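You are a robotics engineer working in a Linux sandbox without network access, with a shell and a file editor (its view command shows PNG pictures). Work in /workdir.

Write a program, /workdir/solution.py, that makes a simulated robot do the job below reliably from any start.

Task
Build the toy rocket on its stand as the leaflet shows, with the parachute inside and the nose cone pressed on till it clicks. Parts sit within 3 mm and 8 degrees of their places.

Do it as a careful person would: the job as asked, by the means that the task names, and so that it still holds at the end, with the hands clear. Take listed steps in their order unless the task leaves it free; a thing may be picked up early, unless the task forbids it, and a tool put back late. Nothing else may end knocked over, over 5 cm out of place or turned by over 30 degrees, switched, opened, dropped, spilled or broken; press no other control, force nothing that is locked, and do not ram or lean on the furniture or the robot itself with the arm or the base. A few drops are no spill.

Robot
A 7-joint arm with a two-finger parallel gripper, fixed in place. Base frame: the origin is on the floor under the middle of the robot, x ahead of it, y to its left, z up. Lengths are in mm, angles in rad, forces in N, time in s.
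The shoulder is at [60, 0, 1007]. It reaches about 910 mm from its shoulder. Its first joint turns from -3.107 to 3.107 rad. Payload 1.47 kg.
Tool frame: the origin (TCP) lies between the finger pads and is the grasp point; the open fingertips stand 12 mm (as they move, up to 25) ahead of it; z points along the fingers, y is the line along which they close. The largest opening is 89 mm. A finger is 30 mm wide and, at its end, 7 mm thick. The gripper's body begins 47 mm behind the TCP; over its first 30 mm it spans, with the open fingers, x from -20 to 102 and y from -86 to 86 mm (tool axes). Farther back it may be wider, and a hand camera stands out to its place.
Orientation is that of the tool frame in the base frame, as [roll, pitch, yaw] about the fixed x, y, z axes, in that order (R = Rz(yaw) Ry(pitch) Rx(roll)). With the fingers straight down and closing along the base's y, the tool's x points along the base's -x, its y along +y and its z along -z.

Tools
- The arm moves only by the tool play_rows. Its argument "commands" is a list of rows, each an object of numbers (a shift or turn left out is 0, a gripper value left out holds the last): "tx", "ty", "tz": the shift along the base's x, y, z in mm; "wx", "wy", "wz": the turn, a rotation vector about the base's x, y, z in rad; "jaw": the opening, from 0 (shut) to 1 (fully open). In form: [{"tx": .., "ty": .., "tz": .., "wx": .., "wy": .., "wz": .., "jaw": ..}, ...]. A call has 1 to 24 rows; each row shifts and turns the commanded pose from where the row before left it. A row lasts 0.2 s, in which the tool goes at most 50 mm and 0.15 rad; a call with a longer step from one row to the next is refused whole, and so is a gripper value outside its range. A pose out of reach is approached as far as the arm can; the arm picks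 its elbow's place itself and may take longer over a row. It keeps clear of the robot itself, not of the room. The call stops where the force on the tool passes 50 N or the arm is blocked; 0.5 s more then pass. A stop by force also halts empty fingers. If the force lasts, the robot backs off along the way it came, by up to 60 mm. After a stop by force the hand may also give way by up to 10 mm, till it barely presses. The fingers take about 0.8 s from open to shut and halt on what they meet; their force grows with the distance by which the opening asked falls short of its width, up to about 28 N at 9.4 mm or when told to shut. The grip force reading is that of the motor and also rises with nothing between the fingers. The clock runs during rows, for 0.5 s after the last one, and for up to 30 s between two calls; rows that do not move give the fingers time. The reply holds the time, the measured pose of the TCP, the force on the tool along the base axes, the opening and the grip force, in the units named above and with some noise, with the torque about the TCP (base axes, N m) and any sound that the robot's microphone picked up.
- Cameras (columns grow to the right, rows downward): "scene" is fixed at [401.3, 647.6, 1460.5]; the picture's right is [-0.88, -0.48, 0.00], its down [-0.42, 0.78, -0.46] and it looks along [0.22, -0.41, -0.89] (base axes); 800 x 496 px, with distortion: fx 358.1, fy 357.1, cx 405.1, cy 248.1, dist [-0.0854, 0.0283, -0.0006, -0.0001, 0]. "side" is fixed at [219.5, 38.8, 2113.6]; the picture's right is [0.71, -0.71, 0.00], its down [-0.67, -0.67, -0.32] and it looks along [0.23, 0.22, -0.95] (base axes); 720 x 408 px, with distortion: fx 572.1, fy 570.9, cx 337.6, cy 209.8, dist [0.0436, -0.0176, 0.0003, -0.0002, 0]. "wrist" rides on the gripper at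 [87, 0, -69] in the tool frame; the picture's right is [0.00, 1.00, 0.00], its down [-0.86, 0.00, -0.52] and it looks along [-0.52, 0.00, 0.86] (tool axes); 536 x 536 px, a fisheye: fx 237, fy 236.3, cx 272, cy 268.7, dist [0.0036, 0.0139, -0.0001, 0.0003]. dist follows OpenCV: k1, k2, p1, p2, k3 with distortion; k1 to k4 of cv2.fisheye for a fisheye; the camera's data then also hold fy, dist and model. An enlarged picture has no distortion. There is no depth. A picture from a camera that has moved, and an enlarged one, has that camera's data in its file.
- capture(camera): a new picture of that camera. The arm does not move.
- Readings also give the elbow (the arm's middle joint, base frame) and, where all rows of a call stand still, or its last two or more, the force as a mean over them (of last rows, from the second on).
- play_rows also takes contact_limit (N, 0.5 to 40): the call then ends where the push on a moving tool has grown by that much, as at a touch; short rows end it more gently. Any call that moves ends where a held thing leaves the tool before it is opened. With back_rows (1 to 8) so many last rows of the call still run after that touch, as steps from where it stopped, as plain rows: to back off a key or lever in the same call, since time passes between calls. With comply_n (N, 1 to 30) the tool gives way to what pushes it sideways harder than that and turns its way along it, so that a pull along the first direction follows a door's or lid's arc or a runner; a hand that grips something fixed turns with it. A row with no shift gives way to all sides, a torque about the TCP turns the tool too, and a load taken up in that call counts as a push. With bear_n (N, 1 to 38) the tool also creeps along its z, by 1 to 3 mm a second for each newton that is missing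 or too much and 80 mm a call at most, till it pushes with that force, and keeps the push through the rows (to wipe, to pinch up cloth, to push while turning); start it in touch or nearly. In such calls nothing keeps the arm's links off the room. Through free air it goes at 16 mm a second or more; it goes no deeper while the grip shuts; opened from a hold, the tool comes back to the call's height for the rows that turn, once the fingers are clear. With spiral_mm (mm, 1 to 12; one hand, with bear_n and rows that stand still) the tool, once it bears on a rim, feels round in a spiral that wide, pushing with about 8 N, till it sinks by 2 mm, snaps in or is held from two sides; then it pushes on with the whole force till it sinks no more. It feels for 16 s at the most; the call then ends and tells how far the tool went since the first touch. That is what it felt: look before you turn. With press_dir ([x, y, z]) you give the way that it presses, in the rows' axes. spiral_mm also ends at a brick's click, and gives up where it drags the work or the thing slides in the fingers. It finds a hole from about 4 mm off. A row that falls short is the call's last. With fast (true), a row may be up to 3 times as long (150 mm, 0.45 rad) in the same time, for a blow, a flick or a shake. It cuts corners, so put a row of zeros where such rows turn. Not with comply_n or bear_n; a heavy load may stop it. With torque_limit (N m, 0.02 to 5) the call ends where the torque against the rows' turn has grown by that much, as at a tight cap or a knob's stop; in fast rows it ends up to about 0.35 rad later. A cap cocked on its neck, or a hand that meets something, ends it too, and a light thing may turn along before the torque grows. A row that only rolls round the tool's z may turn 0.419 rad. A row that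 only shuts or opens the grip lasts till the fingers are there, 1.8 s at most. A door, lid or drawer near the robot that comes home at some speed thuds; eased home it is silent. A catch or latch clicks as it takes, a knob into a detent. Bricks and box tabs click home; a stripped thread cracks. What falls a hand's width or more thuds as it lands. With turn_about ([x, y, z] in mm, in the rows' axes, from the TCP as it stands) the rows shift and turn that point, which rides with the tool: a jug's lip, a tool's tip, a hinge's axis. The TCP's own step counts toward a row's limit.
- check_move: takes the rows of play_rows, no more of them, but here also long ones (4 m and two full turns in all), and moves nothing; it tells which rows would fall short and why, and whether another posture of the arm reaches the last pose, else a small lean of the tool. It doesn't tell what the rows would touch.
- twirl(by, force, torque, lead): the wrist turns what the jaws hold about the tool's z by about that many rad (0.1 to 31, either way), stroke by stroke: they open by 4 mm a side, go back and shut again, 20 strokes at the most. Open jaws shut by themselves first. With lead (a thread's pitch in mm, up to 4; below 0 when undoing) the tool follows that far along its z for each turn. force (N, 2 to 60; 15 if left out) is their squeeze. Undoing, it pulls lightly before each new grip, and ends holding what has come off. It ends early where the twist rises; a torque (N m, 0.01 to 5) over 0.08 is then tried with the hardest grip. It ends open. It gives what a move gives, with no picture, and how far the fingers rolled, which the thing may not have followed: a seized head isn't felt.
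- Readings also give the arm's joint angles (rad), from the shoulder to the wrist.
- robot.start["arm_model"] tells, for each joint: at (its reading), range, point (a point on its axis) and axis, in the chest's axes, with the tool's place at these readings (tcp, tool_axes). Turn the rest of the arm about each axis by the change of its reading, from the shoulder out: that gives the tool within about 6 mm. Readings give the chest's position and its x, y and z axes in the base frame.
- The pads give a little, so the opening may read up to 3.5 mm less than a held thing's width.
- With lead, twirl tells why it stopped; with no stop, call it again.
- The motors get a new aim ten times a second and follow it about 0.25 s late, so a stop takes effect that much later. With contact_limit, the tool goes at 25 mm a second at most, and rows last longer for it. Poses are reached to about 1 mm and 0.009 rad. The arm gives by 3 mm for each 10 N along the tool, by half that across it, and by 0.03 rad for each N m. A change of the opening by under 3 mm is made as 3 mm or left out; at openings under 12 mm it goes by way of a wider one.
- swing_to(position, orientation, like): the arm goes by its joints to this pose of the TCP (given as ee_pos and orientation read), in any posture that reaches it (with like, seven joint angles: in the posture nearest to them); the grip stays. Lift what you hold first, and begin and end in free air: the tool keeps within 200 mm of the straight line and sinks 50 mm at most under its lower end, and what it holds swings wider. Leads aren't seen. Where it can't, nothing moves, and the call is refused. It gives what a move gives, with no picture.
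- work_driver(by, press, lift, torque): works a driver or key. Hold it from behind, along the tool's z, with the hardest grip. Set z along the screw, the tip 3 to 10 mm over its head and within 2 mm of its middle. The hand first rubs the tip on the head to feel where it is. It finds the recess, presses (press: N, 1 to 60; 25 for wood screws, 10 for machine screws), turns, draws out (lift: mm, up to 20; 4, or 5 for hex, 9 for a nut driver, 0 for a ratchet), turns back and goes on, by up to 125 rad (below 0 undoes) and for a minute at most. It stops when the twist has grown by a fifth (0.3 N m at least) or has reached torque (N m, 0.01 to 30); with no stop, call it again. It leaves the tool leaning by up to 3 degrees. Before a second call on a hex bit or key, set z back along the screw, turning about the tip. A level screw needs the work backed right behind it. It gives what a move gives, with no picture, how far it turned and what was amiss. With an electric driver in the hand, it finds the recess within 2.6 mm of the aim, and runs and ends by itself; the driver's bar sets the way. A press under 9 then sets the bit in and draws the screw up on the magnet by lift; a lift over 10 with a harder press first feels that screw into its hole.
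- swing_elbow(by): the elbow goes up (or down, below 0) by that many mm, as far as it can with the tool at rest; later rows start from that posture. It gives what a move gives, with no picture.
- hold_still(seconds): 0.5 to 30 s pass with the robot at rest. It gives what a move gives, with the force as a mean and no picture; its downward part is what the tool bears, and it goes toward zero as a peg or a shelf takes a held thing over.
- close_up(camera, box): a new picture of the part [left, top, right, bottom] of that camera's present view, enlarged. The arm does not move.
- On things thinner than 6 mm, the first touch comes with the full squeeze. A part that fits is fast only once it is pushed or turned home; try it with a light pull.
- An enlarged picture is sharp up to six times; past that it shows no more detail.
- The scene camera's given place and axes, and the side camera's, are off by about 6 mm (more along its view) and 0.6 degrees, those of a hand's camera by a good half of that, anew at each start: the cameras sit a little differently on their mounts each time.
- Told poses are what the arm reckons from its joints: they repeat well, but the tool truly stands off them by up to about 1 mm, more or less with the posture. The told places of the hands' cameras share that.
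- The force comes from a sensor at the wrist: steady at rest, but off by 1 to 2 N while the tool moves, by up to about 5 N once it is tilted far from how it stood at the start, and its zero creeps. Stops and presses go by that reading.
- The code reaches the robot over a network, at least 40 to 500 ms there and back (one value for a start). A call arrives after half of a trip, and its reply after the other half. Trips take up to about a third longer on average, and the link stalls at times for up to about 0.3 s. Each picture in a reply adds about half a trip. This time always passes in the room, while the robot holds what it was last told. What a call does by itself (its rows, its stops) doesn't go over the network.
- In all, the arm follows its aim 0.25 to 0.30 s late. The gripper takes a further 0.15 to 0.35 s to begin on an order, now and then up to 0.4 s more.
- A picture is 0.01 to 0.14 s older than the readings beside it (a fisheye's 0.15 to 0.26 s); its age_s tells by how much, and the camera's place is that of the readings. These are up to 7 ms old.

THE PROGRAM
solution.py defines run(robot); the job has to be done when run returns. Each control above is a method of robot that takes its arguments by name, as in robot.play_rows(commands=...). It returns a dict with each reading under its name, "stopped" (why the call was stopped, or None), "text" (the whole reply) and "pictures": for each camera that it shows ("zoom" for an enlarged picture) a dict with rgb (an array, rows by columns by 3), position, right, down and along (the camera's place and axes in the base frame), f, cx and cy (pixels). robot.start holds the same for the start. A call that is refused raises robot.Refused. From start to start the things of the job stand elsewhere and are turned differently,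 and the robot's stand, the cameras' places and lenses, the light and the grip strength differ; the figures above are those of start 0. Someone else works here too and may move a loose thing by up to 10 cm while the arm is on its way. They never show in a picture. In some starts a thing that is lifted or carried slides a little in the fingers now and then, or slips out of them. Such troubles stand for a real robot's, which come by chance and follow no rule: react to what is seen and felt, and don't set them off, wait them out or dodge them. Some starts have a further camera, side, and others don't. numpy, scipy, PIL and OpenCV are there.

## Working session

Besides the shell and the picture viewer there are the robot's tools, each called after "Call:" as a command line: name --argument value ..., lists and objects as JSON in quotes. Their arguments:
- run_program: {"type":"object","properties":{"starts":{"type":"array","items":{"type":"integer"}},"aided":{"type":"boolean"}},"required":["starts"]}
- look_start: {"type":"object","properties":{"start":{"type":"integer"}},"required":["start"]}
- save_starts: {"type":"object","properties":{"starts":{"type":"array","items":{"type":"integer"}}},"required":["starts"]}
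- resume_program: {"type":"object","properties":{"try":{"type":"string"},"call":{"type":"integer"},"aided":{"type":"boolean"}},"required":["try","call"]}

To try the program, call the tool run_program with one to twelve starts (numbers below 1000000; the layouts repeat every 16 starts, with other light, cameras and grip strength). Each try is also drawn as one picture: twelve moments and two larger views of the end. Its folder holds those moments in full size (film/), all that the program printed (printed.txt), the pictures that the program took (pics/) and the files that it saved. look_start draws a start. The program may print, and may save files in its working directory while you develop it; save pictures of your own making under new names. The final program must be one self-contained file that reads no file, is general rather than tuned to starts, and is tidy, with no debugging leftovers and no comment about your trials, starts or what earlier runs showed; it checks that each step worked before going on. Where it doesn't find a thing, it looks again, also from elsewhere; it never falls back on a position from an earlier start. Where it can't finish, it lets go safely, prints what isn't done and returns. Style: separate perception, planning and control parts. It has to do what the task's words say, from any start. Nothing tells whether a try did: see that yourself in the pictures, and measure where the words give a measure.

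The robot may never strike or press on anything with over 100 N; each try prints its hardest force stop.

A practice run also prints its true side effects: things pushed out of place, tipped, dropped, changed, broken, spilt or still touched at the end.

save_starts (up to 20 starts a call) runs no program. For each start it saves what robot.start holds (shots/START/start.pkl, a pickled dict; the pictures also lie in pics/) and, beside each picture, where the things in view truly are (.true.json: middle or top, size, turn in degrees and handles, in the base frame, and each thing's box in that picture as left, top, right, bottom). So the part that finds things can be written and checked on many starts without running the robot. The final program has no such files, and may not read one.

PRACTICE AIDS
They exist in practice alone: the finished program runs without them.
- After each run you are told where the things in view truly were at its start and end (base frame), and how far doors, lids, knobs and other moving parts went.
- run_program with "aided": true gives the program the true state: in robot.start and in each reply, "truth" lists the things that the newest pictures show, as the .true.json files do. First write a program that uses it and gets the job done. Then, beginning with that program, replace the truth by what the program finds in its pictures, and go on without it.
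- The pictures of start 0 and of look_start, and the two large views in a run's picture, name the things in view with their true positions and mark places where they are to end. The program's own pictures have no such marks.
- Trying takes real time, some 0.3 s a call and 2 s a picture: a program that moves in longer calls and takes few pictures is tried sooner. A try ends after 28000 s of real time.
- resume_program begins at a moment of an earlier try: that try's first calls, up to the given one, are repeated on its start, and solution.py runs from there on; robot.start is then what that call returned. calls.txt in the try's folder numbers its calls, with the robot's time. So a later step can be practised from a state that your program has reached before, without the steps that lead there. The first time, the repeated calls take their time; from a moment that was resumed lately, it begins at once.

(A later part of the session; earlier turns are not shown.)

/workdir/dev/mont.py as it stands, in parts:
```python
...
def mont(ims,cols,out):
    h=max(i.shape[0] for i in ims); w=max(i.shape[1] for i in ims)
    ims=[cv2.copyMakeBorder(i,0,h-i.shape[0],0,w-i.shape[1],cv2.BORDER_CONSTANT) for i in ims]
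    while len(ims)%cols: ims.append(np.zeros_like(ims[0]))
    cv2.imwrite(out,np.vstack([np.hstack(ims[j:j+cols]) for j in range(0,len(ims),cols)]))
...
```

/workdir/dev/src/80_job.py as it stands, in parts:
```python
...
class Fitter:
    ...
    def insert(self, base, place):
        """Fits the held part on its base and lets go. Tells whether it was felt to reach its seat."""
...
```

Call:
run_program --starts '[147,145,1087,1024,1086,1010,1084,1048]'

```text
start 147: the program ran to its end; ended at 666 s after 348 calls; force stops 0; side effects: none; picture: runs/052_start147/film.png
truly, at the start (base frame, mm): rocket stand middle [473.0, 424.0, 768.0], turned 48.0 degrees; tail section middle [245.0, 431.0, 776.0], turned -156.0 degrees; rocket fin middle [505.0, 102.0, 778.0], turned -50.0 degrees; rocket fin middle [555.0, 142.0, 778.0], turned -50.0 degrees; rocket fin middle [559.0, 37.0, 778.0], turned -50.0 degrees; rocket fin middle [608.0, 78.0, 778.0], turned -50.0 degrees; body tube middle [338.0, 542.0, 787.0], turned 72.0 degrees; rolled parachute middle [590.0, 253.0, 771.0], turned -138.0 degrees; nose cone middle [379.0, 341.0, 759.0], turned -12.0 degrees; fin holder middle [556.0, 90.0, 752.0], turned -50.0 degrees
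truly, at the end (base frame, mm): rocket stand middle [473.0, 424.0, 768.0], turned 48.0 degrees; tail section middle [473.0, 424.0, 802.0], turned -132.0 degrees; rocket fin middle [498.0, 450.0, 796.0], turned 48.0 degrees; rocket fin middle [446.0, 448.0, 795.0], turned 138.0 degrees; rocket fin middle [500.0, 399.0, 795.0], turned -42.0 degrees; rocket fin middle [449.0, 397.0, 795.0], turned -132.0 degrees; body tube middle [473.0, 424.0, 869.0], turned 60.0 degrees; rolled parachute middle [474.0, 425.0, 871.0], turned -121.0 degrees; nose cone middle [473.0, 424.0, 942.0], turned -102.0 degrees; fin holder middle [555.0, 90.0, 752.0], turned -50.0 degrees
The rocket is built.

start 145: the program ran to its end; ended at 1017 s after 517 calls; force stops 0; side effects: none; picture: runs/052_start145/film.png
truly, at the start (base frame, mm): rocket stand middle [426.0, 325.0, 768.0], turned -51.0 degrees; tail section middle [332.0, 397.0, 776.0], turned 64.0 degrees; rocket fin middle [538.0, 145.0, 778.0], turned -49.0 degrees; rocket fin middle [587.0, 187.0, 778.0], turned -49.0 degrees; rocket fin middle [594.0, 82.0, 778.0], turned -49.0 degrees; rocket fin middle [642.0, 124.0, 778.0], turned -49.0 degrees; body tube middle [342.0, 571.0, 787.0], turned 151.0 degrees; rolled parachute middle [226.0, 427.0, 771.0], turned 74.0 degrees; nose cone middle [245.0, 522.0, 759.0], turned -64.0 degrees; leaflet middle [626.0, 458.0, 873.0], turned -59.0 degrees
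truly, at the end (base frame, mm): rocket stand middle [426.0, 325.0, 768.0], turned -51.0 degrees; tail section middle [426.0, 325.0, 802.0], turned 39.0 degrees; rocket fin middle [403.0, 353.0, 795.0], turned 129.0 degrees; rocket fin middle [398.0, 302.0, 795.0], turned -141.0 degrees; rocket fin middle [449.0, 297.0, 796.0], turned -51.0 degrees; rocket fin middle [454.0, 348.0, 795.0], turned 39.0 degrees; body tube middle [426.0, 325.0, 869.0], turned 130.0 degrees; rolled parachute middle [428.0, 326.0, 871.0], turned 38.0 degrees; nose cone middle [426.0, 325.0, 942.0], turned -112.0 degrees; leaflet middle [626.0, 458.0, 873.0], turned -59.0 degrees; fin holder middle [589.0, 135.0, 752.0], turned -49.0 degrees
Trying again: a move was stopped: stopped in row 6: the force on the tool changed by as much as was asked; the commanded pose now lies on the row's line, as far along as the tool got
Trying again: a move was stopped: stopped in row 7: the force on the tool changed by as much as was asked; the commanded pose now lies on the row's line, as far along as the tool got
Trying again: a move was stopped: stopped in row 7: the force on the tool changed by as much as was asked; the commanded pose now lies on the row's line, as far along as the tool got
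Trying again: the fin slipped out of the fingers
Trying again: the fin has slid in the fingers
Trying again: a move was stopped: stopped in row 6: the force on the tool changed by as much as was asked; the commanded pose now lies on the row's line, as far along as the tool got
Trying again: a move was stopped: stopped in row 6: the force on the tool changed by as much as was asked; the commanded pose now lies on the row's line, as far along as the tool got
The rocket is built.

start 1087: the program ran to its end; ended at 535 s after 327 calls; force stops 0; side effects: none; picture: runs/052_start1087/film.png
truly, at the start (base frame, mm): rocket stand middle [501.0, 162.0, 768.0], turned -123.0 degrees; tail section middle [334.0, 277.0, 776.0], turned 177.0 degrees; rocket fin middle [707.0, 15.0, 778.0], turned -45.0 degrees; rocket fin middle [752.0, 60.0, 778.0], turned -45.0 degrees; rocket fin middle [766.0, -44.0, 778.0], turned -45.0 degrees; rocket fin middle [811.0, 1.0, 778.0], turned -45.0 degrees; body tube middle [297.0, 478.0, 787.0], turned 110.0 degrees; rolled parachute middle [455.0, 356.0, 771.0], turned -117.0 degrees; nose cone middle [557.0, 347.0, 760.0], turned -22.0 degrees; leaflet middle [862.0, 327.0, 873.0], turned -38.0 degrees
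truly, at the end (base frame, mm): rocket stand middle [501.0, 162.0, 768.0], turned -123.0 degrees; tail section middle [501.0, 162.0, 802.0], turned 146.0 degrees; rocket fin middle [521.0, 192.0, 796.0], turned 56.0 degrees; rocket fin middle [531.0, 142.0, 795.0], turned -34.0 degrees; rocket fin middle [471.0, 182.0, 796.0], turned 146.0 degrees; rocket fin middle [481.0, 132.0, 795.0], turned -124.0 degrees; body tube middle [501.0, 162.0, 869.0], turned 77.0 degrees; rolled parachute middle [501.0, 163.0, 871.0], turned -140.0 degrees; nose cone middle [501.0, 162.0, 942.0], turned -129.0 degrees
The rocket is built.

start 1024: the program ran to its end; ended at 1020 s after 549 calls; force stops 0; side effects: none; picture: runs/052_start1024/film.png
truly, at the start (base frame, mm): rocket stand middle [438.0, 677.0, 768.0], turned 8.0 degrees; tail section middle [432.0, 241.0, 776.0], turned -119.0 degrees; rocket fin middle [606.0, 178.0, 778.0], turned -47.0 degrees; rocket fin middle [653.0, 221.0, 778.0], turned -47.0 degrees; rocket fin middle [663.0, 116.0, 778.0], turned -47.0 degrees; rocket fin middle [710.0, 159.0, 778.0], turned -47.0 degrees; body tube middle [422.0, 501.0, 787.0], turned 139.0 degrees; rolled parachute middle [336.0, 564.0, 771.0], turned 166.0 degrees; nose cone middle [309.0, 334.0, 759.0], turned -97.0 degrees; leaflet middle [706.0, 481.0, 873.0], turned -38.0 degrees; fin holder middle [657.0, 169.0, 752.0], turned -47.0 degrees
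truly, at the end (base frame, mm): rocket stand middle [209.0, 591.0, 768.0], turned 6.0 degrees; tail section middle [209.0, 591.0, 802.0], turned -84.0 degrees; rocket fin middle [245.0, 595.0, 795.0], turned 6.0 degrees; rocket fin middle [173.0, 587.0, 795.0], turned -174.0 degrees; rocket fin middle [205.0, 627.0, 796.0], turned 96.0 degrees; rocket fin middle [213.0, 555.0, 795.0], turned -84.0 degrees; body tube middle [209.0, 591.0, 869.0], turned 160.0 degrees; rolled parachute middle [209.0, 591.0, 871.0], turned -175.0 degrees; nose cone middle [209.0, 591.0, 942.0], turned -85.0 degrees
Trying again: the fin slipped out of the fingers
Trying again: the fin slipped out of the fingers
Trying again: the fin slipped out of the fingers
The rocket is built.

start 1086: the program ran to its end; ended at 503 s after 319 calls; force stops 0; side effects: none; picture: runs/052_start1086/film.png
truly, at the start (base frame, mm): rocket stand middle [438.0, 527.0, 768.0], turned -30.0 degrees; tail section middle [556.0, 288.0, 776.0], turned 172.0 degrees; rocket fin middle [636.0, 214.0, 778.0], turned -53.0 degrees; rocket fin middle [687.0, 252.0, 778.0], turned -53.0 degrees; rocket fin middle [686.0, 147.0, 778.0], turned -53.0 degrees; rocket fin middle [737.0, 185.0, 778.0], turned -53.0 degrees; body tube middle [184.0, 424.0, 787.0], turned -148.0 degrees; rolled parachute middle [590.0, 423.0, 771.0], turned 168.0 degrees; nose cone middle [369.0, 383.0, 759.0], turned -155.0 degrees
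truly, at the end (base frame, mm): rocket stand middle [438.0, 527.0, 768.0], turned -30.0 degrees; tail section middle [438.0, 527.0, 802.0], turned -120.0 degrees; rocket fin middle [456.0, 558.0, 796.0], turned 60.0 degrees; rocket fin middle [407.0, 545.0, 795.0], turned 150.0 degrees; rocket fin middle [469.0, 509.0, 795.0], turned -30.0 degrees; rocket fin middle [420.0, 495.0, 796.0], turned -120.0 degrees; body tube middle [438.0, 527.0, 869.0], turned -164.0 degrees; rolled parachute middle [439.0, 525.0, 871.0], turned -175.0 degrees; nose cone middle [438.0, 527.0, 942.0], turned -106.0 degrees
The rocket is built.

start 1010: the program ran to its end; ended at 2470 s after 1149 calls; force stops 0; side effects: none; picture: runs/052_start1010/film.png
truly, at the start (base frame, mm): rocket stand middle [443.0, 303.0, 768.0], turned 43.0 degrees; tail section middle [256.0, 251.0, 776.0], turned 65.0 degrees; rocket fin middle [614.0, 217.0, 778.0], turned -17.0 degrees; rocket fin middle [633.0, 279.0, 778.0], turned -17.0 degrees; rocket fin middle [694.0, 192.0, 778.0], turned -17.0 degrees; rocket fin middle [713.0, 253.0, 778.0], turned -17.0 degrees; body tube middle [328.0, 528.0, 787.0], turned -157.0 degrees; rolled parachute middle [299.0, 461.0, 771.0], turned -3.0 degrees; nose cone middle [216.0, 375.0, 759.0], turned -51.0 degrees; fin holder middle [662.0, 236.0, 752.0], turned -17.0 degrees
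truly, at the end (base frame, mm): rocket stand middle [381.0, 304.0, 768.0], turned 64.0 degrees; tail section middle [381.0, 303.0, 802.0], turned 64.0 degrees; rocket fin middle [397.0, 336.0, 795.0], turned 64.0 degrees; rocket fin middle [413.0, 287.0, 795.0], turned -26.0 degrees; rocket fin middle [348.0, 319.0, 795.0], turned 154.0 degrees; rocket fin middle [617.0, 65.0, 766.0], turned -173.0 degrees; body tube middle [328.0, 528.0, 787.0], turned -157.0 degrees; rolled parachute middle [299.0, 461.0, 771.0], turned -3.0 degrees; nose cone middle [216.0, 375.0, 759.0], turned -51.0 degrees; fin holder middle [662.0, 235.0, 752.0], turned -17.0 degrees
Trying again: the tail section is not where it was
Trying again: the fin is not in its place
Trying again: the fin is not where it was
Trying again: the fin is not where it was
Trying again: the fin is not where it was
Trying again: the fin is not where it was
Trying again: a move was stopped: stopped in row 7: the force on the tool changed by as much as was asked; the commanded pose now lies on the row's line, as far along as the tool got
Trying again: the fin was not found
Trying again: the fin could not be gripped where it was
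Trying again: the fin could not be gripped where it was
Trying again: a move was stopped: stopped in row 11: the force on the tool changed by as much as was asked; the commanded pose now lies on the row's line, as far along as the tool got
Trying again: the fin could not be gripped where it was
Trying again: the fin could not be gripped where it was
Trying again: a move was stopped: stopped in row 7: the force on the tool changed by as much as was asked; the commanded pose now lies on the row's line, as far along as the tool got
Trying again: the fin was not found
Trying again: the fin has slid in the fingers
Trying again: the fin has slid in the fingers
Trying again: the fin is not in its place
Trying again: the fin is not in its place
Trying again: the fin is not where it was
Trying again: the fin is not where it was
Trying again: the fin is not where it was
Trying again: the fin is not where it was
Trying again: the fin could not be gripped where it was
Trying again: the fin did not go into its slot
Trying again: the fin did not go into its slot
Trying again: the fin did not go into its slot
Trying again: the fin did not go into its slot
Trying again: the fin did not go into its slot
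Trying again: the fin did not go into its slot
Giving up: the fin did not go into its slot
Not fitted: fin, body tube, parachute, nose cone

start 1084: the program ran to its end; ended at 572 s after 317 calls; force stops 0; side effects: none; picture: runs/052_start1084/film.png
truly, at the start (base frame, mm): rocket stand middle [536.0, -94.0, 768.0], turned 4.0 degrees; tail section middle [346.0, 241.0, 776.0], turned -15.0 degrees; rocket fin middle [427.0, -248.0, 778.0], turned -82.0 degrees; rocket fin middle [490.0, -240.0, 778.0], turned -82.0 degrees; rocket fin middle [438.0, -332.0, 778.0], turned -82.0 degrees; rocket fin middle [502.0, -323.0, 778.0], turned -82.0 degrees; body tube middle [415.0, 182.0, 787.0], turned -30.0 degrees; rolled parachute middle [321.0, 17.0, 771.0], turned -21.0 degrees; nose cone middle [414.0, -5.0, 759.0], turned -85.0 degrees
truly, at the end (base frame, mm): rocket stand middle [536.0, -94.0, 768.0], turned 4.0 degrees; tail section middle [536.0, -94.0, 802.0], turned 4.0 degrees; rocket fin middle [572.0, -91.0, 795.0], turned 4.0 degrees; rocket fin middle [538.0, -130.0, 795.0], turned -86.0 degrees; rocket fin middle [534.0, -58.0, 795.0], turned 94.0 degrees; rocket fin middle [500.0, -96.0, 795.0], turned -176.0 degrees; body tube middle [537.0, -93.0, 869.0], turned -71.0 degrees; rolled parachute middle [537.0, -94.0, 871.0], turned -12.0 degrees; nose cone middle [537.0, -93.0, 942.0], turned -146.0 degrees; fin holder middle [464.0, -284.0, 752.0], turned -82.0 degrees; leaflet middle [780.0, -208.0, 873.0], turned -81.0 degrees
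Trying again: the parachute is not where it was
The rocket is built.

start 1048: the program ran to its end; ended at 495 s after 291 calls; force stops 0; side effects: none; picture: runs/052_start1048/film.png
truly, at the start (base frame, mm): rocket stand middle [653.0, 223.0, 768.0], turned -50.0 degrees; tail section middle [552.0, 112.0, 776.0], turned 66.0 degrees; rocket fin middle [641.0, -9.0, 778.0], turned -65.0 degrees; rocket fin middle [699.0, 18.0, 778.0], turned -65.0 degrees; rocket fin middle [676.0, -85.0, 778.0], turned -65.0 degrees; rocket fin middle [734.0, -58.0, 778.0], turned -65.0 degrees; body tube middle [553.0, 378.0, 787.0], turned 175.0 degrees; rolled parachute middle [315.0, 397.0, 771.0], turned -139.0 degrees; nose cone middle [383.0, 253.0, 759.0], turned -44.0 degrees; fin holder middle [687.0, -33.0, 752.0], turned -65.0 degrees
truly, at the end (base frame, mm): rocket stand middle [653.0, 223.0, 768.0], turned -50.0 degrees; tail section middle [653.0, 223.0, 802.0], turned 41.0 degrees; rocket fin middle [680.0, 247.0, 795.0], turned 40.0 degrees; rocket fin middle [629.0, 251.0, 795.0], turned 131.0 degrees; rocket fin middle [677.0, 196.0, 796.0], turned -49.0 degrees; rocket fin middle [626.0, 199.0, 795.0], turned -139.0 degrees; body tube middle [653.0, 223.0, 869.0], turned 170.0 degrees; rolled parachute middle [652.0, 225.0, 871.0], turned -173.0 degrees; nose cone middle [653.0, 223.0, 942.0], turned -139.0 degrees
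The rocket is built.
```

```bash
cd /workdir; T=runs/052_start1010/trace.txt; grep -n -e '^  fit' -e '^  held' -e '^  height' -e '^  fallen' -e 'PRINT [A-Z]' -e 'PRINT fin' -e 'PRINT tail' $T | grep -v '^[0-9]*:  fit  fin' | head -48 | cut -c1-150; echo; grep -B4 'PRINT Trying again: a move' runs/052_start145/trace.txt | cut -c1-150 | head -18
```

```text
27:  fit o007 parachute share 0.96 at [298.3, 461.4, 740.1] yaw -0.0 axis [-0.0, -0.001, 1.0] moved [-0.7, -0.6, 0.1]
32:  fit o009 body tube share 0.98 at [327.4, 527.3, 741.0] yaw 0.0 axis [0.002, -0.002, 1.0] moved [-2.4, 2.3, 1.0]
39:  fit o011 stand share 0.90 at [442.3, 303.3, 740.7] yaw 41.9 axis [0.0, -0.002, 1.0] moved [1.3, -1.7, 0.7]
46:  fit o013 tail section share 0.94 at [255.7, 250.9, 740.4] yaw 64.7 axis [-0.0, -0.0, 1.0] moved [-3.1, -4.1, 0.4]
52:  fit o014 tail section share 0.15 at [255.4, 250.8, 740.1] yaw 61.1 axis [0.0, -0.0, 1.0] moved [-0.3, -0.1, 0.1]
53:PRINT Trying again: the tail section is not where it was
63:  fit o016 tail section share 0.18 at [242.6, 265.0, 740.0] yaw 86.2 axis [-0.0, 0.0, 1.0] moved [-13.1, 14.2, -0.0]
72:  fit o018 tail section share 0.96 at [220.6, 297.1, 741.0] yaw 63.6 axis [0.0, -0.003, 1.0] moved [-2.2, 1.1, 1.0]
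73:  fallen o019 tail section share 0.70 centre [219.3, 296.4, 776.5] up [0.0, -0.0, 1.0] 19s
79:  fit o021 tail section share 0.93 at [220.1, 296.7, 740.9] yaw 153.8 axis [0.001, -0.001, 1.0] moved [0.5, 0.4, 0.9]
91:  held o022 tail section share 0.97 slid [-0.08, 0.0, 0.08] turn [-0.0, -0.009, -0.003]
93:  held o023 tail section share 0.95 slid [-0.02, -0.04, 0.04] turn [0.001, -0.001, 0.0]
94:  fit o024 stand share 0.89 at [442.3, 303.6, 740.7] yaw 41.9 axis [-0.0, -0.0, 1.0] moved [0.0, 0.4, 0.7]
104:PRINT tail section left 0.15 planned 0.0
108:  height o025 tail section 0.1 share 0.88
118:  fit o027 fin holder share 1.00 at [662.2, 236.0, 740.1] yaw 162.4 axis [0.0, -0.0, 1.0] moved [-2.8, 1.0, 0.1]
133:  fit o028 fin share 0.92 at [690.5, 260.9, 752.0] yaw -17.8 axis [-0.001, -0.003, 1.0] moved [-0.2, 0.3, 0.0]
142:  held o029 fin share 0.90 slid [-0.11, 0.03, -0.46] turn [-0.002, 0.008, 0.001]
144:  held o030 fin share 0.90 slid [-0.2, -0.06, 0.18] turn [-0.001, 0.0, -0.0]
145:  fit o031 tail section share 0.98 at [442.8, 303.7, 767.0] yaw 132.1 axis [-0.001, -0.001, 1.0] moved [0.5, 0.2, 1.0]
205:PRINT fin left -0.5 planned 0.0
209:  height o032 fin 0.1 share 1.00
219:  fit o034 fin holder share 1.00 at [662.3, 236.2, 740.1] yaw -17.6 axis [0.0, -0.0, 1.0] moved [0.0, 0.2, 0.1]
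230:  fit o035 fin share 0.95 at [671.8, 199.8, 752.0] yaw -17.8 axis [-0.001, -0.003, 1.0] moved [0.2, -0.0, 0.0]
241:  held o036 fin share 0.96 slid [0.85, 0.03, -1.2] turn [-0.001, -0.003, 0.001]
243:  held o037 fin share 0.90 slid [0.11, -0.05, -0.09] turn [-0.001, 0.0, -0.001]
244:  fit o038 tail section share 0.96 at [443.0, 303.4, 766.9] yaw 132.8 axis [-0.0, 0.0, 1.0] moved [0.2, -0.4, 0.9]
268:PRINT fin left 0.36 planned 0.0
272:  height o039 fin -0.4 share 1.00
282:  fit o041 fin holder share 1.00 at [662.1, 236.1, 739.9] yaw -17.7 axis [0.0, -0.0, 1.0] moved [-0.2, -0.1, -0.1]
293:  fit o042 fin share 0.96 at [610.3, 285.3, 752.0] yaw -17.5 axis [0.001, 0.004, 1.0] moved [0.0, -1.0, 0.0]
302:  held o043 fin share 0.95 slid [-0.03, 0.05, -0.78] turn [-0.001, 0.005, 0.001]
304:  held o044 fin share 0.92 slid [-0.24, -0.02, 0.28] turn [-0.0, 0.003, -0.0]
305:  fit o045 tail section share 0.97 at [442.5, 303.4, 766.8] yaw 133.4 axis [0.0, -0.0, 1.0] moved [-0.5, 0.0, 0.8]
332:PRINT fin left -0.4 planned 0.0
336:  height o046 fin -0.2 share 1.00
346:  fit o048 fin holder share 1.00 at [662.2, 236.0, 740.2] yaw -17.6 axis [0.0, -0.0, 1.0] moved [0.1, -0.1, 0.2]
357:  fit o049 fin share 0.96 at [591.3, 224.5, 752.0] yaw -17.8 axis [-0.001, -0.002, 1.0] moved [0.4, -0.2, 0.0]
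368:  held o050 fin share 0.87 slid [0.47, 0.03, -1.55] turn [-0.001, -0.006, 0.001]
370:  held o051 fin share 0.87 slid [-0.21, -0.03, 0.5] turn [-0.001, 0.009, -0.0]
371:  fit o052 tail section share 0.98 at [442.3, 303.2, 766.8] yaw 130.9 axis [-0.0, 0.0, 1.0] moved [-0.1, -0.2, 0.8]
430:PRINT fin left 0.2 planned 0.0
434:  height o053 fin 0.3 share 0.98
439:  height o054 fin -2.0 share 0.43
442:  height o055 fin -0.3 share 0.36
443:  fit o056 tail section share 0.96 at [442.4, 303.4, 767.0] yaw 136.2 axis [0.0, -0.001, 1.0] moved [0.1, 0.2, 1.0]
444:PRINT Trying again: the fin is not in its place
453:  fit o058 fin holder share 1.00 at [661.9, 235.4, 740.1] yaw -17.4 axis [0.0, -0.0, 1.0] moved [-0.3, -0.6, 0.1]

#82 t144 play_rows 3 [15.7, 13.1, 0.0]   -> [392.1, 297.2, 894.8] F [0.0, 0.0, -0.1] w 2.9 q [0.6, 0.0, 0.1, 2.2, 0.0, 0.9, 0.0] | 
#83 t146 play_rows 8 [0.0, 0.0, -27.6] {'contact_limit': 4}  -> [391.5, 296.9, 875.5] F [-0.3, -0.2, 0.0] w 2.9 q [0.6, 0.1, 0.1, 2.3, -0.0, 0.9, 0.1]
#84 t148 hold_stil 0 [0.0, 0.0, 0.0] {'seconds': 1.0}  -> [391.6, 297.1, 875.7] F [-0.4, -0.3, -0.1] w 2.9 q [0.6, 0.1, 0.1, 2.3, -0.0, 0.9, 0.1] | 
#85 t152 play_rows 13 [0.0, 0.0, 45.4]   -> [391.7, 297.2, 921.5] F [0.0, 0.0, -0.3] w 2.9 q [0.6, -0.0, 0.2, 2.2, 0.0, 1.0, 0.0] | 
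PRINT Trying again: a move was stopped: stopped in row 6: the force on the tool changed by as much as was asked; the commanded pose now lies on the ro
--
#90 t160 play_rows 3 [14.3, 11.7, 0.0]   -> [392.5, 297.5, 899.3] F [-0.1, -0.2, -0.1] w 2.9 q [0.6, 0.0, 0.2, 2.2, -0.0, 0.9, 0.1] | 
#91 t162 play_rows 8 [0.0, 0.0, -30.0] {'contact_limit': 4}  -> [391.8, 297.2, 875.7] F [-0.1, 0.1, -0.2] w 2.9 q [0.6, 0.1, 0.2, 2.2, -0.0, 0.9, 0.1]
#92 t164 hold_stil 0 [0.0, 0.0, 0.0] {'seconds': 1.0}  -> [391.9, 297.2, 875.8] F [-0.1, 0.2, -0.2] w 2.9 q [0.6, 0.1, 0.2, 2.2, -0.0, 0.9, 0.1] | 
#93 t168 play_rows 13 [0.0, 0.0, 47.7]   -> [391.8, 297.1, 924.3] F [-0.3, -0.1, -0.1] w 2.9 q [0.6, -0.0, 0.2, 2.2, 0.0, 1.0, 0.0] | 
PRINT Trying again: a move was stopped: stopped in row 7: the force on the tool changed by as much as was asked; the commanded pose now lies on the ro
--
#98 t176 play_rows 3 [14.4, 11.5, 0.0]   -> [392.7, 297.0, 899.2] F [-0.1, -0.1, -0.1] w 2.9 q [0.6, 0.0, 0.2, 2.2, -0.0, 0.9, 0.1] | 
#99 t178 play_rows 9 [0.0, 0.0, -30.2] {'contact_limit': 4}  -> [392.6, 297.4, 878.3] F [0.1, 0.1, -0.1] w 2.9 q [0.6, 0.1, 0.2, 2.2, -0.0, 0.9, 0.1] 
#100 t180 hold_stil 0 [0.0, 0.0, 0.0] {'seconds': 1.0}  -> [392.5, 297.4, 878.2] F [0.1, 0.1, -0.1] w 2.9 q [0.6, 0.1, 0.2, 2.2, -0.0, 0.9, 0.1] | 
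#101 t184 play_rows 13 [0.0, 0.0, 45.1]   -> [392.6, 297.0, 924.3] F [0.1, -0.1, -0.2] w 2.9 q [0.6, -0.0, 0.2, 2.2, 0.0, 1.0, 0.0] | 
PRINT Trying again: a move was stopped: stopped in row 7: the force on the tool changed by as much as was asked; the commanded pose now lies on the ro
--
```

```bash
cd /workdir; T=runs/052_start145/trace.txt; grep -e '^#83 ' $T | cut -c140-420; awk '/^#76 /,/^#112 /' $T | grep -v -e '^>>' -e hold_stil | cut -c1-132 | head -34; grep -B4 'PRINT Trying again: a move' $T | grep contact_limit | tail -2 | cut -c1-150; python3 - <<'E'
import cv2,sys; sys.path.insert(0,'dev'); from mont import mont
mont([cv2.resize(cv2.imread(f'runs/052_start1010/o{n:03d}.jpg'),(400,400),interpolation=cv2.INTER_AREA) for n in (54,55,56)],3,'view/m.png')
E
sed -n '/^def fit_height/,/^def /p' dev/src/45_refine.py
```

```text
, 0.9, 0.1] | stopped in row 6: the force on the tool changed by as much as was asked; the commanded pose now lies on the row's line, as far along as the tool got
#76 t132 play_rows 6 [-0.0, -0.0, 30.0]   -> [648.4, 115.8, 822.4] F [0.0, 0.2, -0.2] w 2.9 q [0.2, 0.6, 0.0, 1.7, -0.0, 0.9, -2.1] 
#77 t134 play_rows 5 [0.0, 0.0, 50.0]   -> [648.8, 115.9, 872.9] F [-0.2, 0.1, -0.2] w 2.9 q [0.2, 0.5, 0.1, 1.6, -0.0, 1.0, -2.1] |
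#78 t138 play_rows 16 [-272.1, 168.3, 48.1]   -> [377.0, 284.0, 920.7] F [-0.2, -0.2, -0.1] w 2.9 q [0.6, -0.1, 0.1, 2.3, 0.0, 1.0, 
  held o022 fin share 0.91 slid [-1.85, 0.03, 2.42] turn [0.0, 0.031, 0.0]
#80 t141 play_rows 6 [-0.0, -0.0, -24.9] {'contact_limit': 4}  -> [376.2, 284.3, 895.2] F [-0.1, 0.2, -0.1] w 2.9 q [0.6, -0.1, 0.1,
  held o023 fin share 0.90 slid [-0.01, -0.04, -0.21] turn [-0.0, -0.004, -0.0]
  fit o024 tail section share 0.93 at [426.3, 325.0, 766.9] yaw 39.1 axis [-0.001, -0.0, 1.0] moved [0.0, 0.1, 0.9]
#82 t144 play_rows 3 [15.7, 13.1, 0.0]   -> [392.1, 297.2, 894.8] F [0.0, 0.0, -0.1] w 2.9 q [0.6, 0.0, 0.1, 2.2, 0.0, 0.9, 0.0] | 
#83 t146 play_rows 8 [0.0, 0.0, -27.6] {'contact_limit': 4}  -> [391.5, 296.9, 875.5] F [-0.3, -0.2, 0.0] w 2.9 q [0.6, 0.1, 0.1, 2.
#85 t152 play_rows 13 [0.0, 0.0, 45.4]   -> [391.7, 297.2, 921.5] F [0.0, 0.0, -0.3] w 2.9 q [0.6, -0.0, 0.2, 2.2, 0.0, 1.0, 0.0] | 
PRINT Trying again: a move was stopped: stopped in row 6: the force on the tool changed by as much as was asked; the commanded pose 
#86 t154 play_rows 6 [-13.8, -11.3, 2.4]   -> [377.9, 286.1, 924.5] F [-0.1, 0.2, -0.0] w 2.9 q [0.6, -0.1, 0.2, 2.2, 0.0, 1.0, 0.0]
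  held o025 fin share 0.87 slid [0.07, 0.03, 0.14] turn [0.0, 0.003, 0.0]
#88 t157 play_rows 6 [0.0, 0.0, -25.0] {'contact_limit': 4}  -> [378.0, 286.0, 898.9] F [0.0, -0.1, -0.1] w 2.9 q [0.6, -0.0, 0.2, 2
  held o026 fin share 0.81 slid [-0.03, 0.0, -0.15] turn [0.0, -0.002, -0.0]
  fit o027 tail section share 0.89 at [426.2, 325.3, 766.9] yaw 39.3 axis [-0.0, -0.001, 1.0] moved [-0.1, 0.2, 0.9]
#90 t160 play_rows 3 [14.3, 11.7, 0.0]   -> [392.5, 297.5, 899.3] F [-0.1, -0.2, -0.1] w 2.9 q [0.6, 0.0, 0.2, 2.2, -0.0, 0.9, 0.1] 
#91 t162 play_rows 8 [0.0, 0.0, -30.0] {'contact_limit': 4}  -> [391.8, 297.2, 875.7] F [-0.1, 0.1, -0.2] w 2.9 q [0.6, 0.1, 0.2, 2.
#93 t168 play_rows 13 [0.0, 0.0, 47.7]   -> [391.8, 297.1, 924.3] F [-0.3, -0.1, -0.1] w 2.9 q [0.6, -0.0, 0.2, 2.2, 0.0, 1.0, 0.0] 
PRINT Trying again: a move was stopped: stopped in row 7: the force on the tool changed by as much as was asked; the commanded pose 
#94 t170 play_rows 6 [-14.0, -11.6, 0.0]   -> [377.8, 285.9, 924.5] F [0.1, 0.1, -0.1] w 2.9 q [0.6, -0.1, 0.2, 2.2, 0.0, 1.0, 0.0] 
  held o028 fin share 0.91 slid [0.02, 0.01, 0.18] turn [-0.0, 0.002, 0.0]
#96 t173 play_rows 6 [0.0, 0.0, -25.0] {'contact_limit': 4}  -> [378.0, 285.8, 899.0] F [0.0, 0.2, 0.0] w 2.9 q [0.6, -0.0, 0.2, 2.3
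  held o029 fin share 0.73 slid [-0.02, -0.03, -0.15] turn [0.0, -0.003, -0.0]
  fit o030 tail section share 0.83 at [426.4, 325.0, 766.7] yaw 39.2 axis [-0.0, -0.0, 1.0] moved [0.1, -0.2, 0.7]
#98 t176 play_rows 3 [14.4, 11.5, 0.0]   -> [392.7, 297.0, 899.2] F [-0.1, -0.1, -0.1] w 2.9 q [0.6, 0.0, 0.2, 2.2, -0.0, 0.9, 0.1] 
#99 t178 play_rows 9 [0.0, 0.0, -30.2] {'contact_limit': 4}  -> [392.6, 297.4, 878.3] F [0.1, 0.1, -0.1] w 2.9 q [0.6, 0.1, 0.2, 2.2
#101 t184 play_rows 13 [0.0, 0.0, 45.1]   -> [392.6, 297.0, 924.3] F [0.1, -0.1, -0.2] w 2.9 q [0.6, -0.0, 0.2, 2.2, 0.0, 1.0, 0.0] 
PRINT Trying again: a move was stopped: stopped in row 7: the force on the tool changed by as much as was asked; the commanded pose 
#102 t187 play_rows 8 [-67.2, 120.4, -85.8]   -> [324.8, 417.5, 838.5] F [0.0, -0.2, -0.4] w 2.9 q [0.7, 0.3, 0.3, 2.1, -0.1, 0.8, 0
#103 t188 swing_to 0 [0.0, 0.0, 0.0]   -> [325.7, 417.9, 837.9] F [0.0, 0.0, -0.4] w 2.9 q [1.0, 0.3, 0.0, 2.1, -0.0, 0.8, 0.0] | 
#104 t190 play_rows 6 [0.0, 0.0, -25.0]   -> [325.3, 417.5, 812.2] F [0.2, -0.0, -0.1] w 2.9 q [1.0, 0.3, 0.0, 2.1, -0.0, 0.7, 0.0] 
  held o031 fin share 0.94 slid [0.01, 0.03, 0.17] turn [-0.0, 0.003, 0.0]
#106 t194 play_rows 6 [-0.0, 0.0, -24.8] {'contact_limit': 6}  -> [326.0, 418.1, 787.5] F [0.3, 0.1, -0.3] w 2.9 q [1.0, 0.4, 0.0, 2
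#298 t592 play_rows 8 [0.0, 0.0, -29.9] {'contact_limit': 4}  -> [399.9, 358.4, 894.8] F [-0.1, -0.6, -0.3] w 2.9 q [0.7, 0.2, 0.1, 2.1, -0.1, 0.9, 1.
#306 t608 play_rows 8 [0.0, 0.0, -29.9] {'contact_limit': 4}  -> [399.0, 356.9, 894.6] F [-0.1, -0.7, 0.7] w 3.1 q [0.7, 0.2, 0.1, 2.1, -0.1, 0.9, 1.8
def fit_height(part, seat, depth, picture, screens):
    """How far above its seat a part stands, at most `depth`, and the share of its edges that agree."""
    sightings = [Sighting(part.shape, picture, screens)]
    guesses = [seat.shifted(UP * height) for height in np.arange(0, depth + 3, 3.0)]
    guesses = [seat] + best_matches(sightings, guesses, 2, np.eye(3)[:2])[:2]
    spread = [0.7, 0.7, 8, 0.01, 0.01, 0.03 if part.period else 1e-4]
    fits = [fit_pose(sightings, seat, seat, spread, start=guess) for guess in guesses]
    pose, share = max(fits, key=lambda fit: fit[1] - 0.005 * abs(fit[0].p[2] - seat.p[2]))
    return pose.p[2] - seat.p[2], share
```

View /workdir/view/m.png

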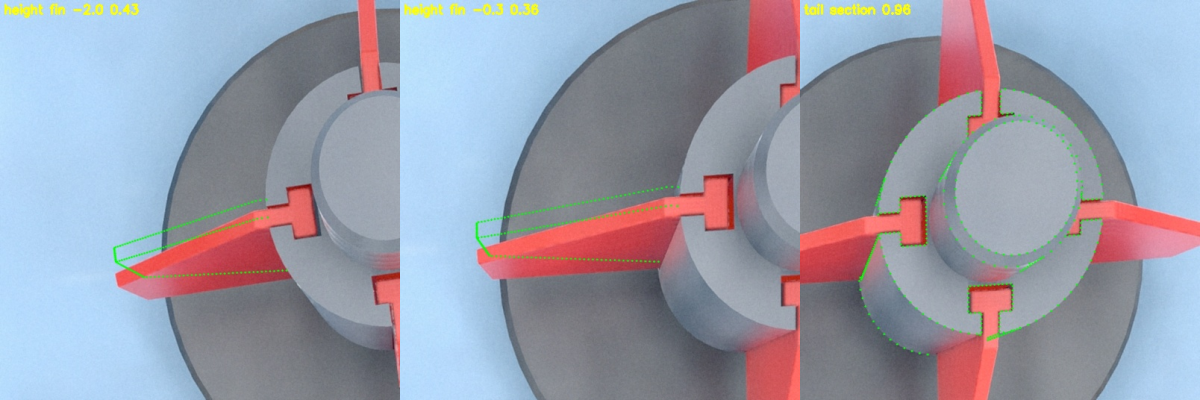

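```bash
cd /workdir/dev; ls; wc -l src/*; cat build.sh; cat ed.py
```

```text
bak
base0.py
build.sh
chk.py
chk_hand.py
cov.py
data.py
dry.py
dryall.sh
ed.py
fal.py
fuzz.py
fz.sh
lf.py
m1.pkl
m1.py
m2.pkl
m2.py
m3.pkl
m3.py
m4.py
m5.py
metro.py
mkworld.py
mont.py
ov.py
ovz.py
p_plate.py
pm.py
rp.py
sm.py
sm.sh
src
sv.py
svs.sh
t92.py
t93.py
t_145.py
t_cal.py
t_cast.py
t_cmp.py
t_col.py
t_cov2.py
t_edge.py
t_ext.py
t_fal2.py
t_fal3.py
t_fin.py
t_find.py
t_h2.py
t_held.py
t_leaf.py
t_lean.py
t_pair.py
t_plan.py
t_rest.py
t_route.py
t_sel.py
t_sel2.py
t_slots.py
t_stuck.py
tr.sh
trace.txt
truth.py
worlds.pkl
x_129.py
x_collect.py
x_dbg.py
x_drop.py
x_move.py
x_none.py
x_nudge.py
x_stand.py
x_survey.py
    23 src/00_head.py
   191 src/10_geometry.py
   270 src/20_parts.py
   204 src/30_camera.py
   176 src/40_survey.py
   219 src/45_refine.py
   108 src/50_kinematics.py
   454 src/60_plan.py
   174 src/70_arm.py
   776 src/80_job.py
  2595 total
#!/bin/bash
# usage: build.sh [extra file appended after the sources]; x_none.py gives the clean program
cd /workdir/dev
if [ "$1" = x_none.py ]; then cat src/*.py | grep -v '#TRACE$' > /workdir/solution.py; else cat src/*.py $1 > /workdir/solution.py; fi
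python3 -m py_compile /workdir/solution.py
def rep(f,a,b):
    s=open('/workdir/dev/src/'+f).read(); assert s.count(a)==1,(f,s.count(a),a); open('/workdir/dev/src/'+f,'w').write(s.replace(a,b))
def between(f,a,b,new):
    """replace from the start of a up to (not including) b"""
    s=open('/workdir/dev/src/'+f).read(); assert s.count(a)==1,(f,s.count(a),a); i=s.index(a); j=s.index(b,i+1) if b else len(s)
    open('/workdir/dev/src/'+f,'w').write(s[:i]+new+s[j:])
```

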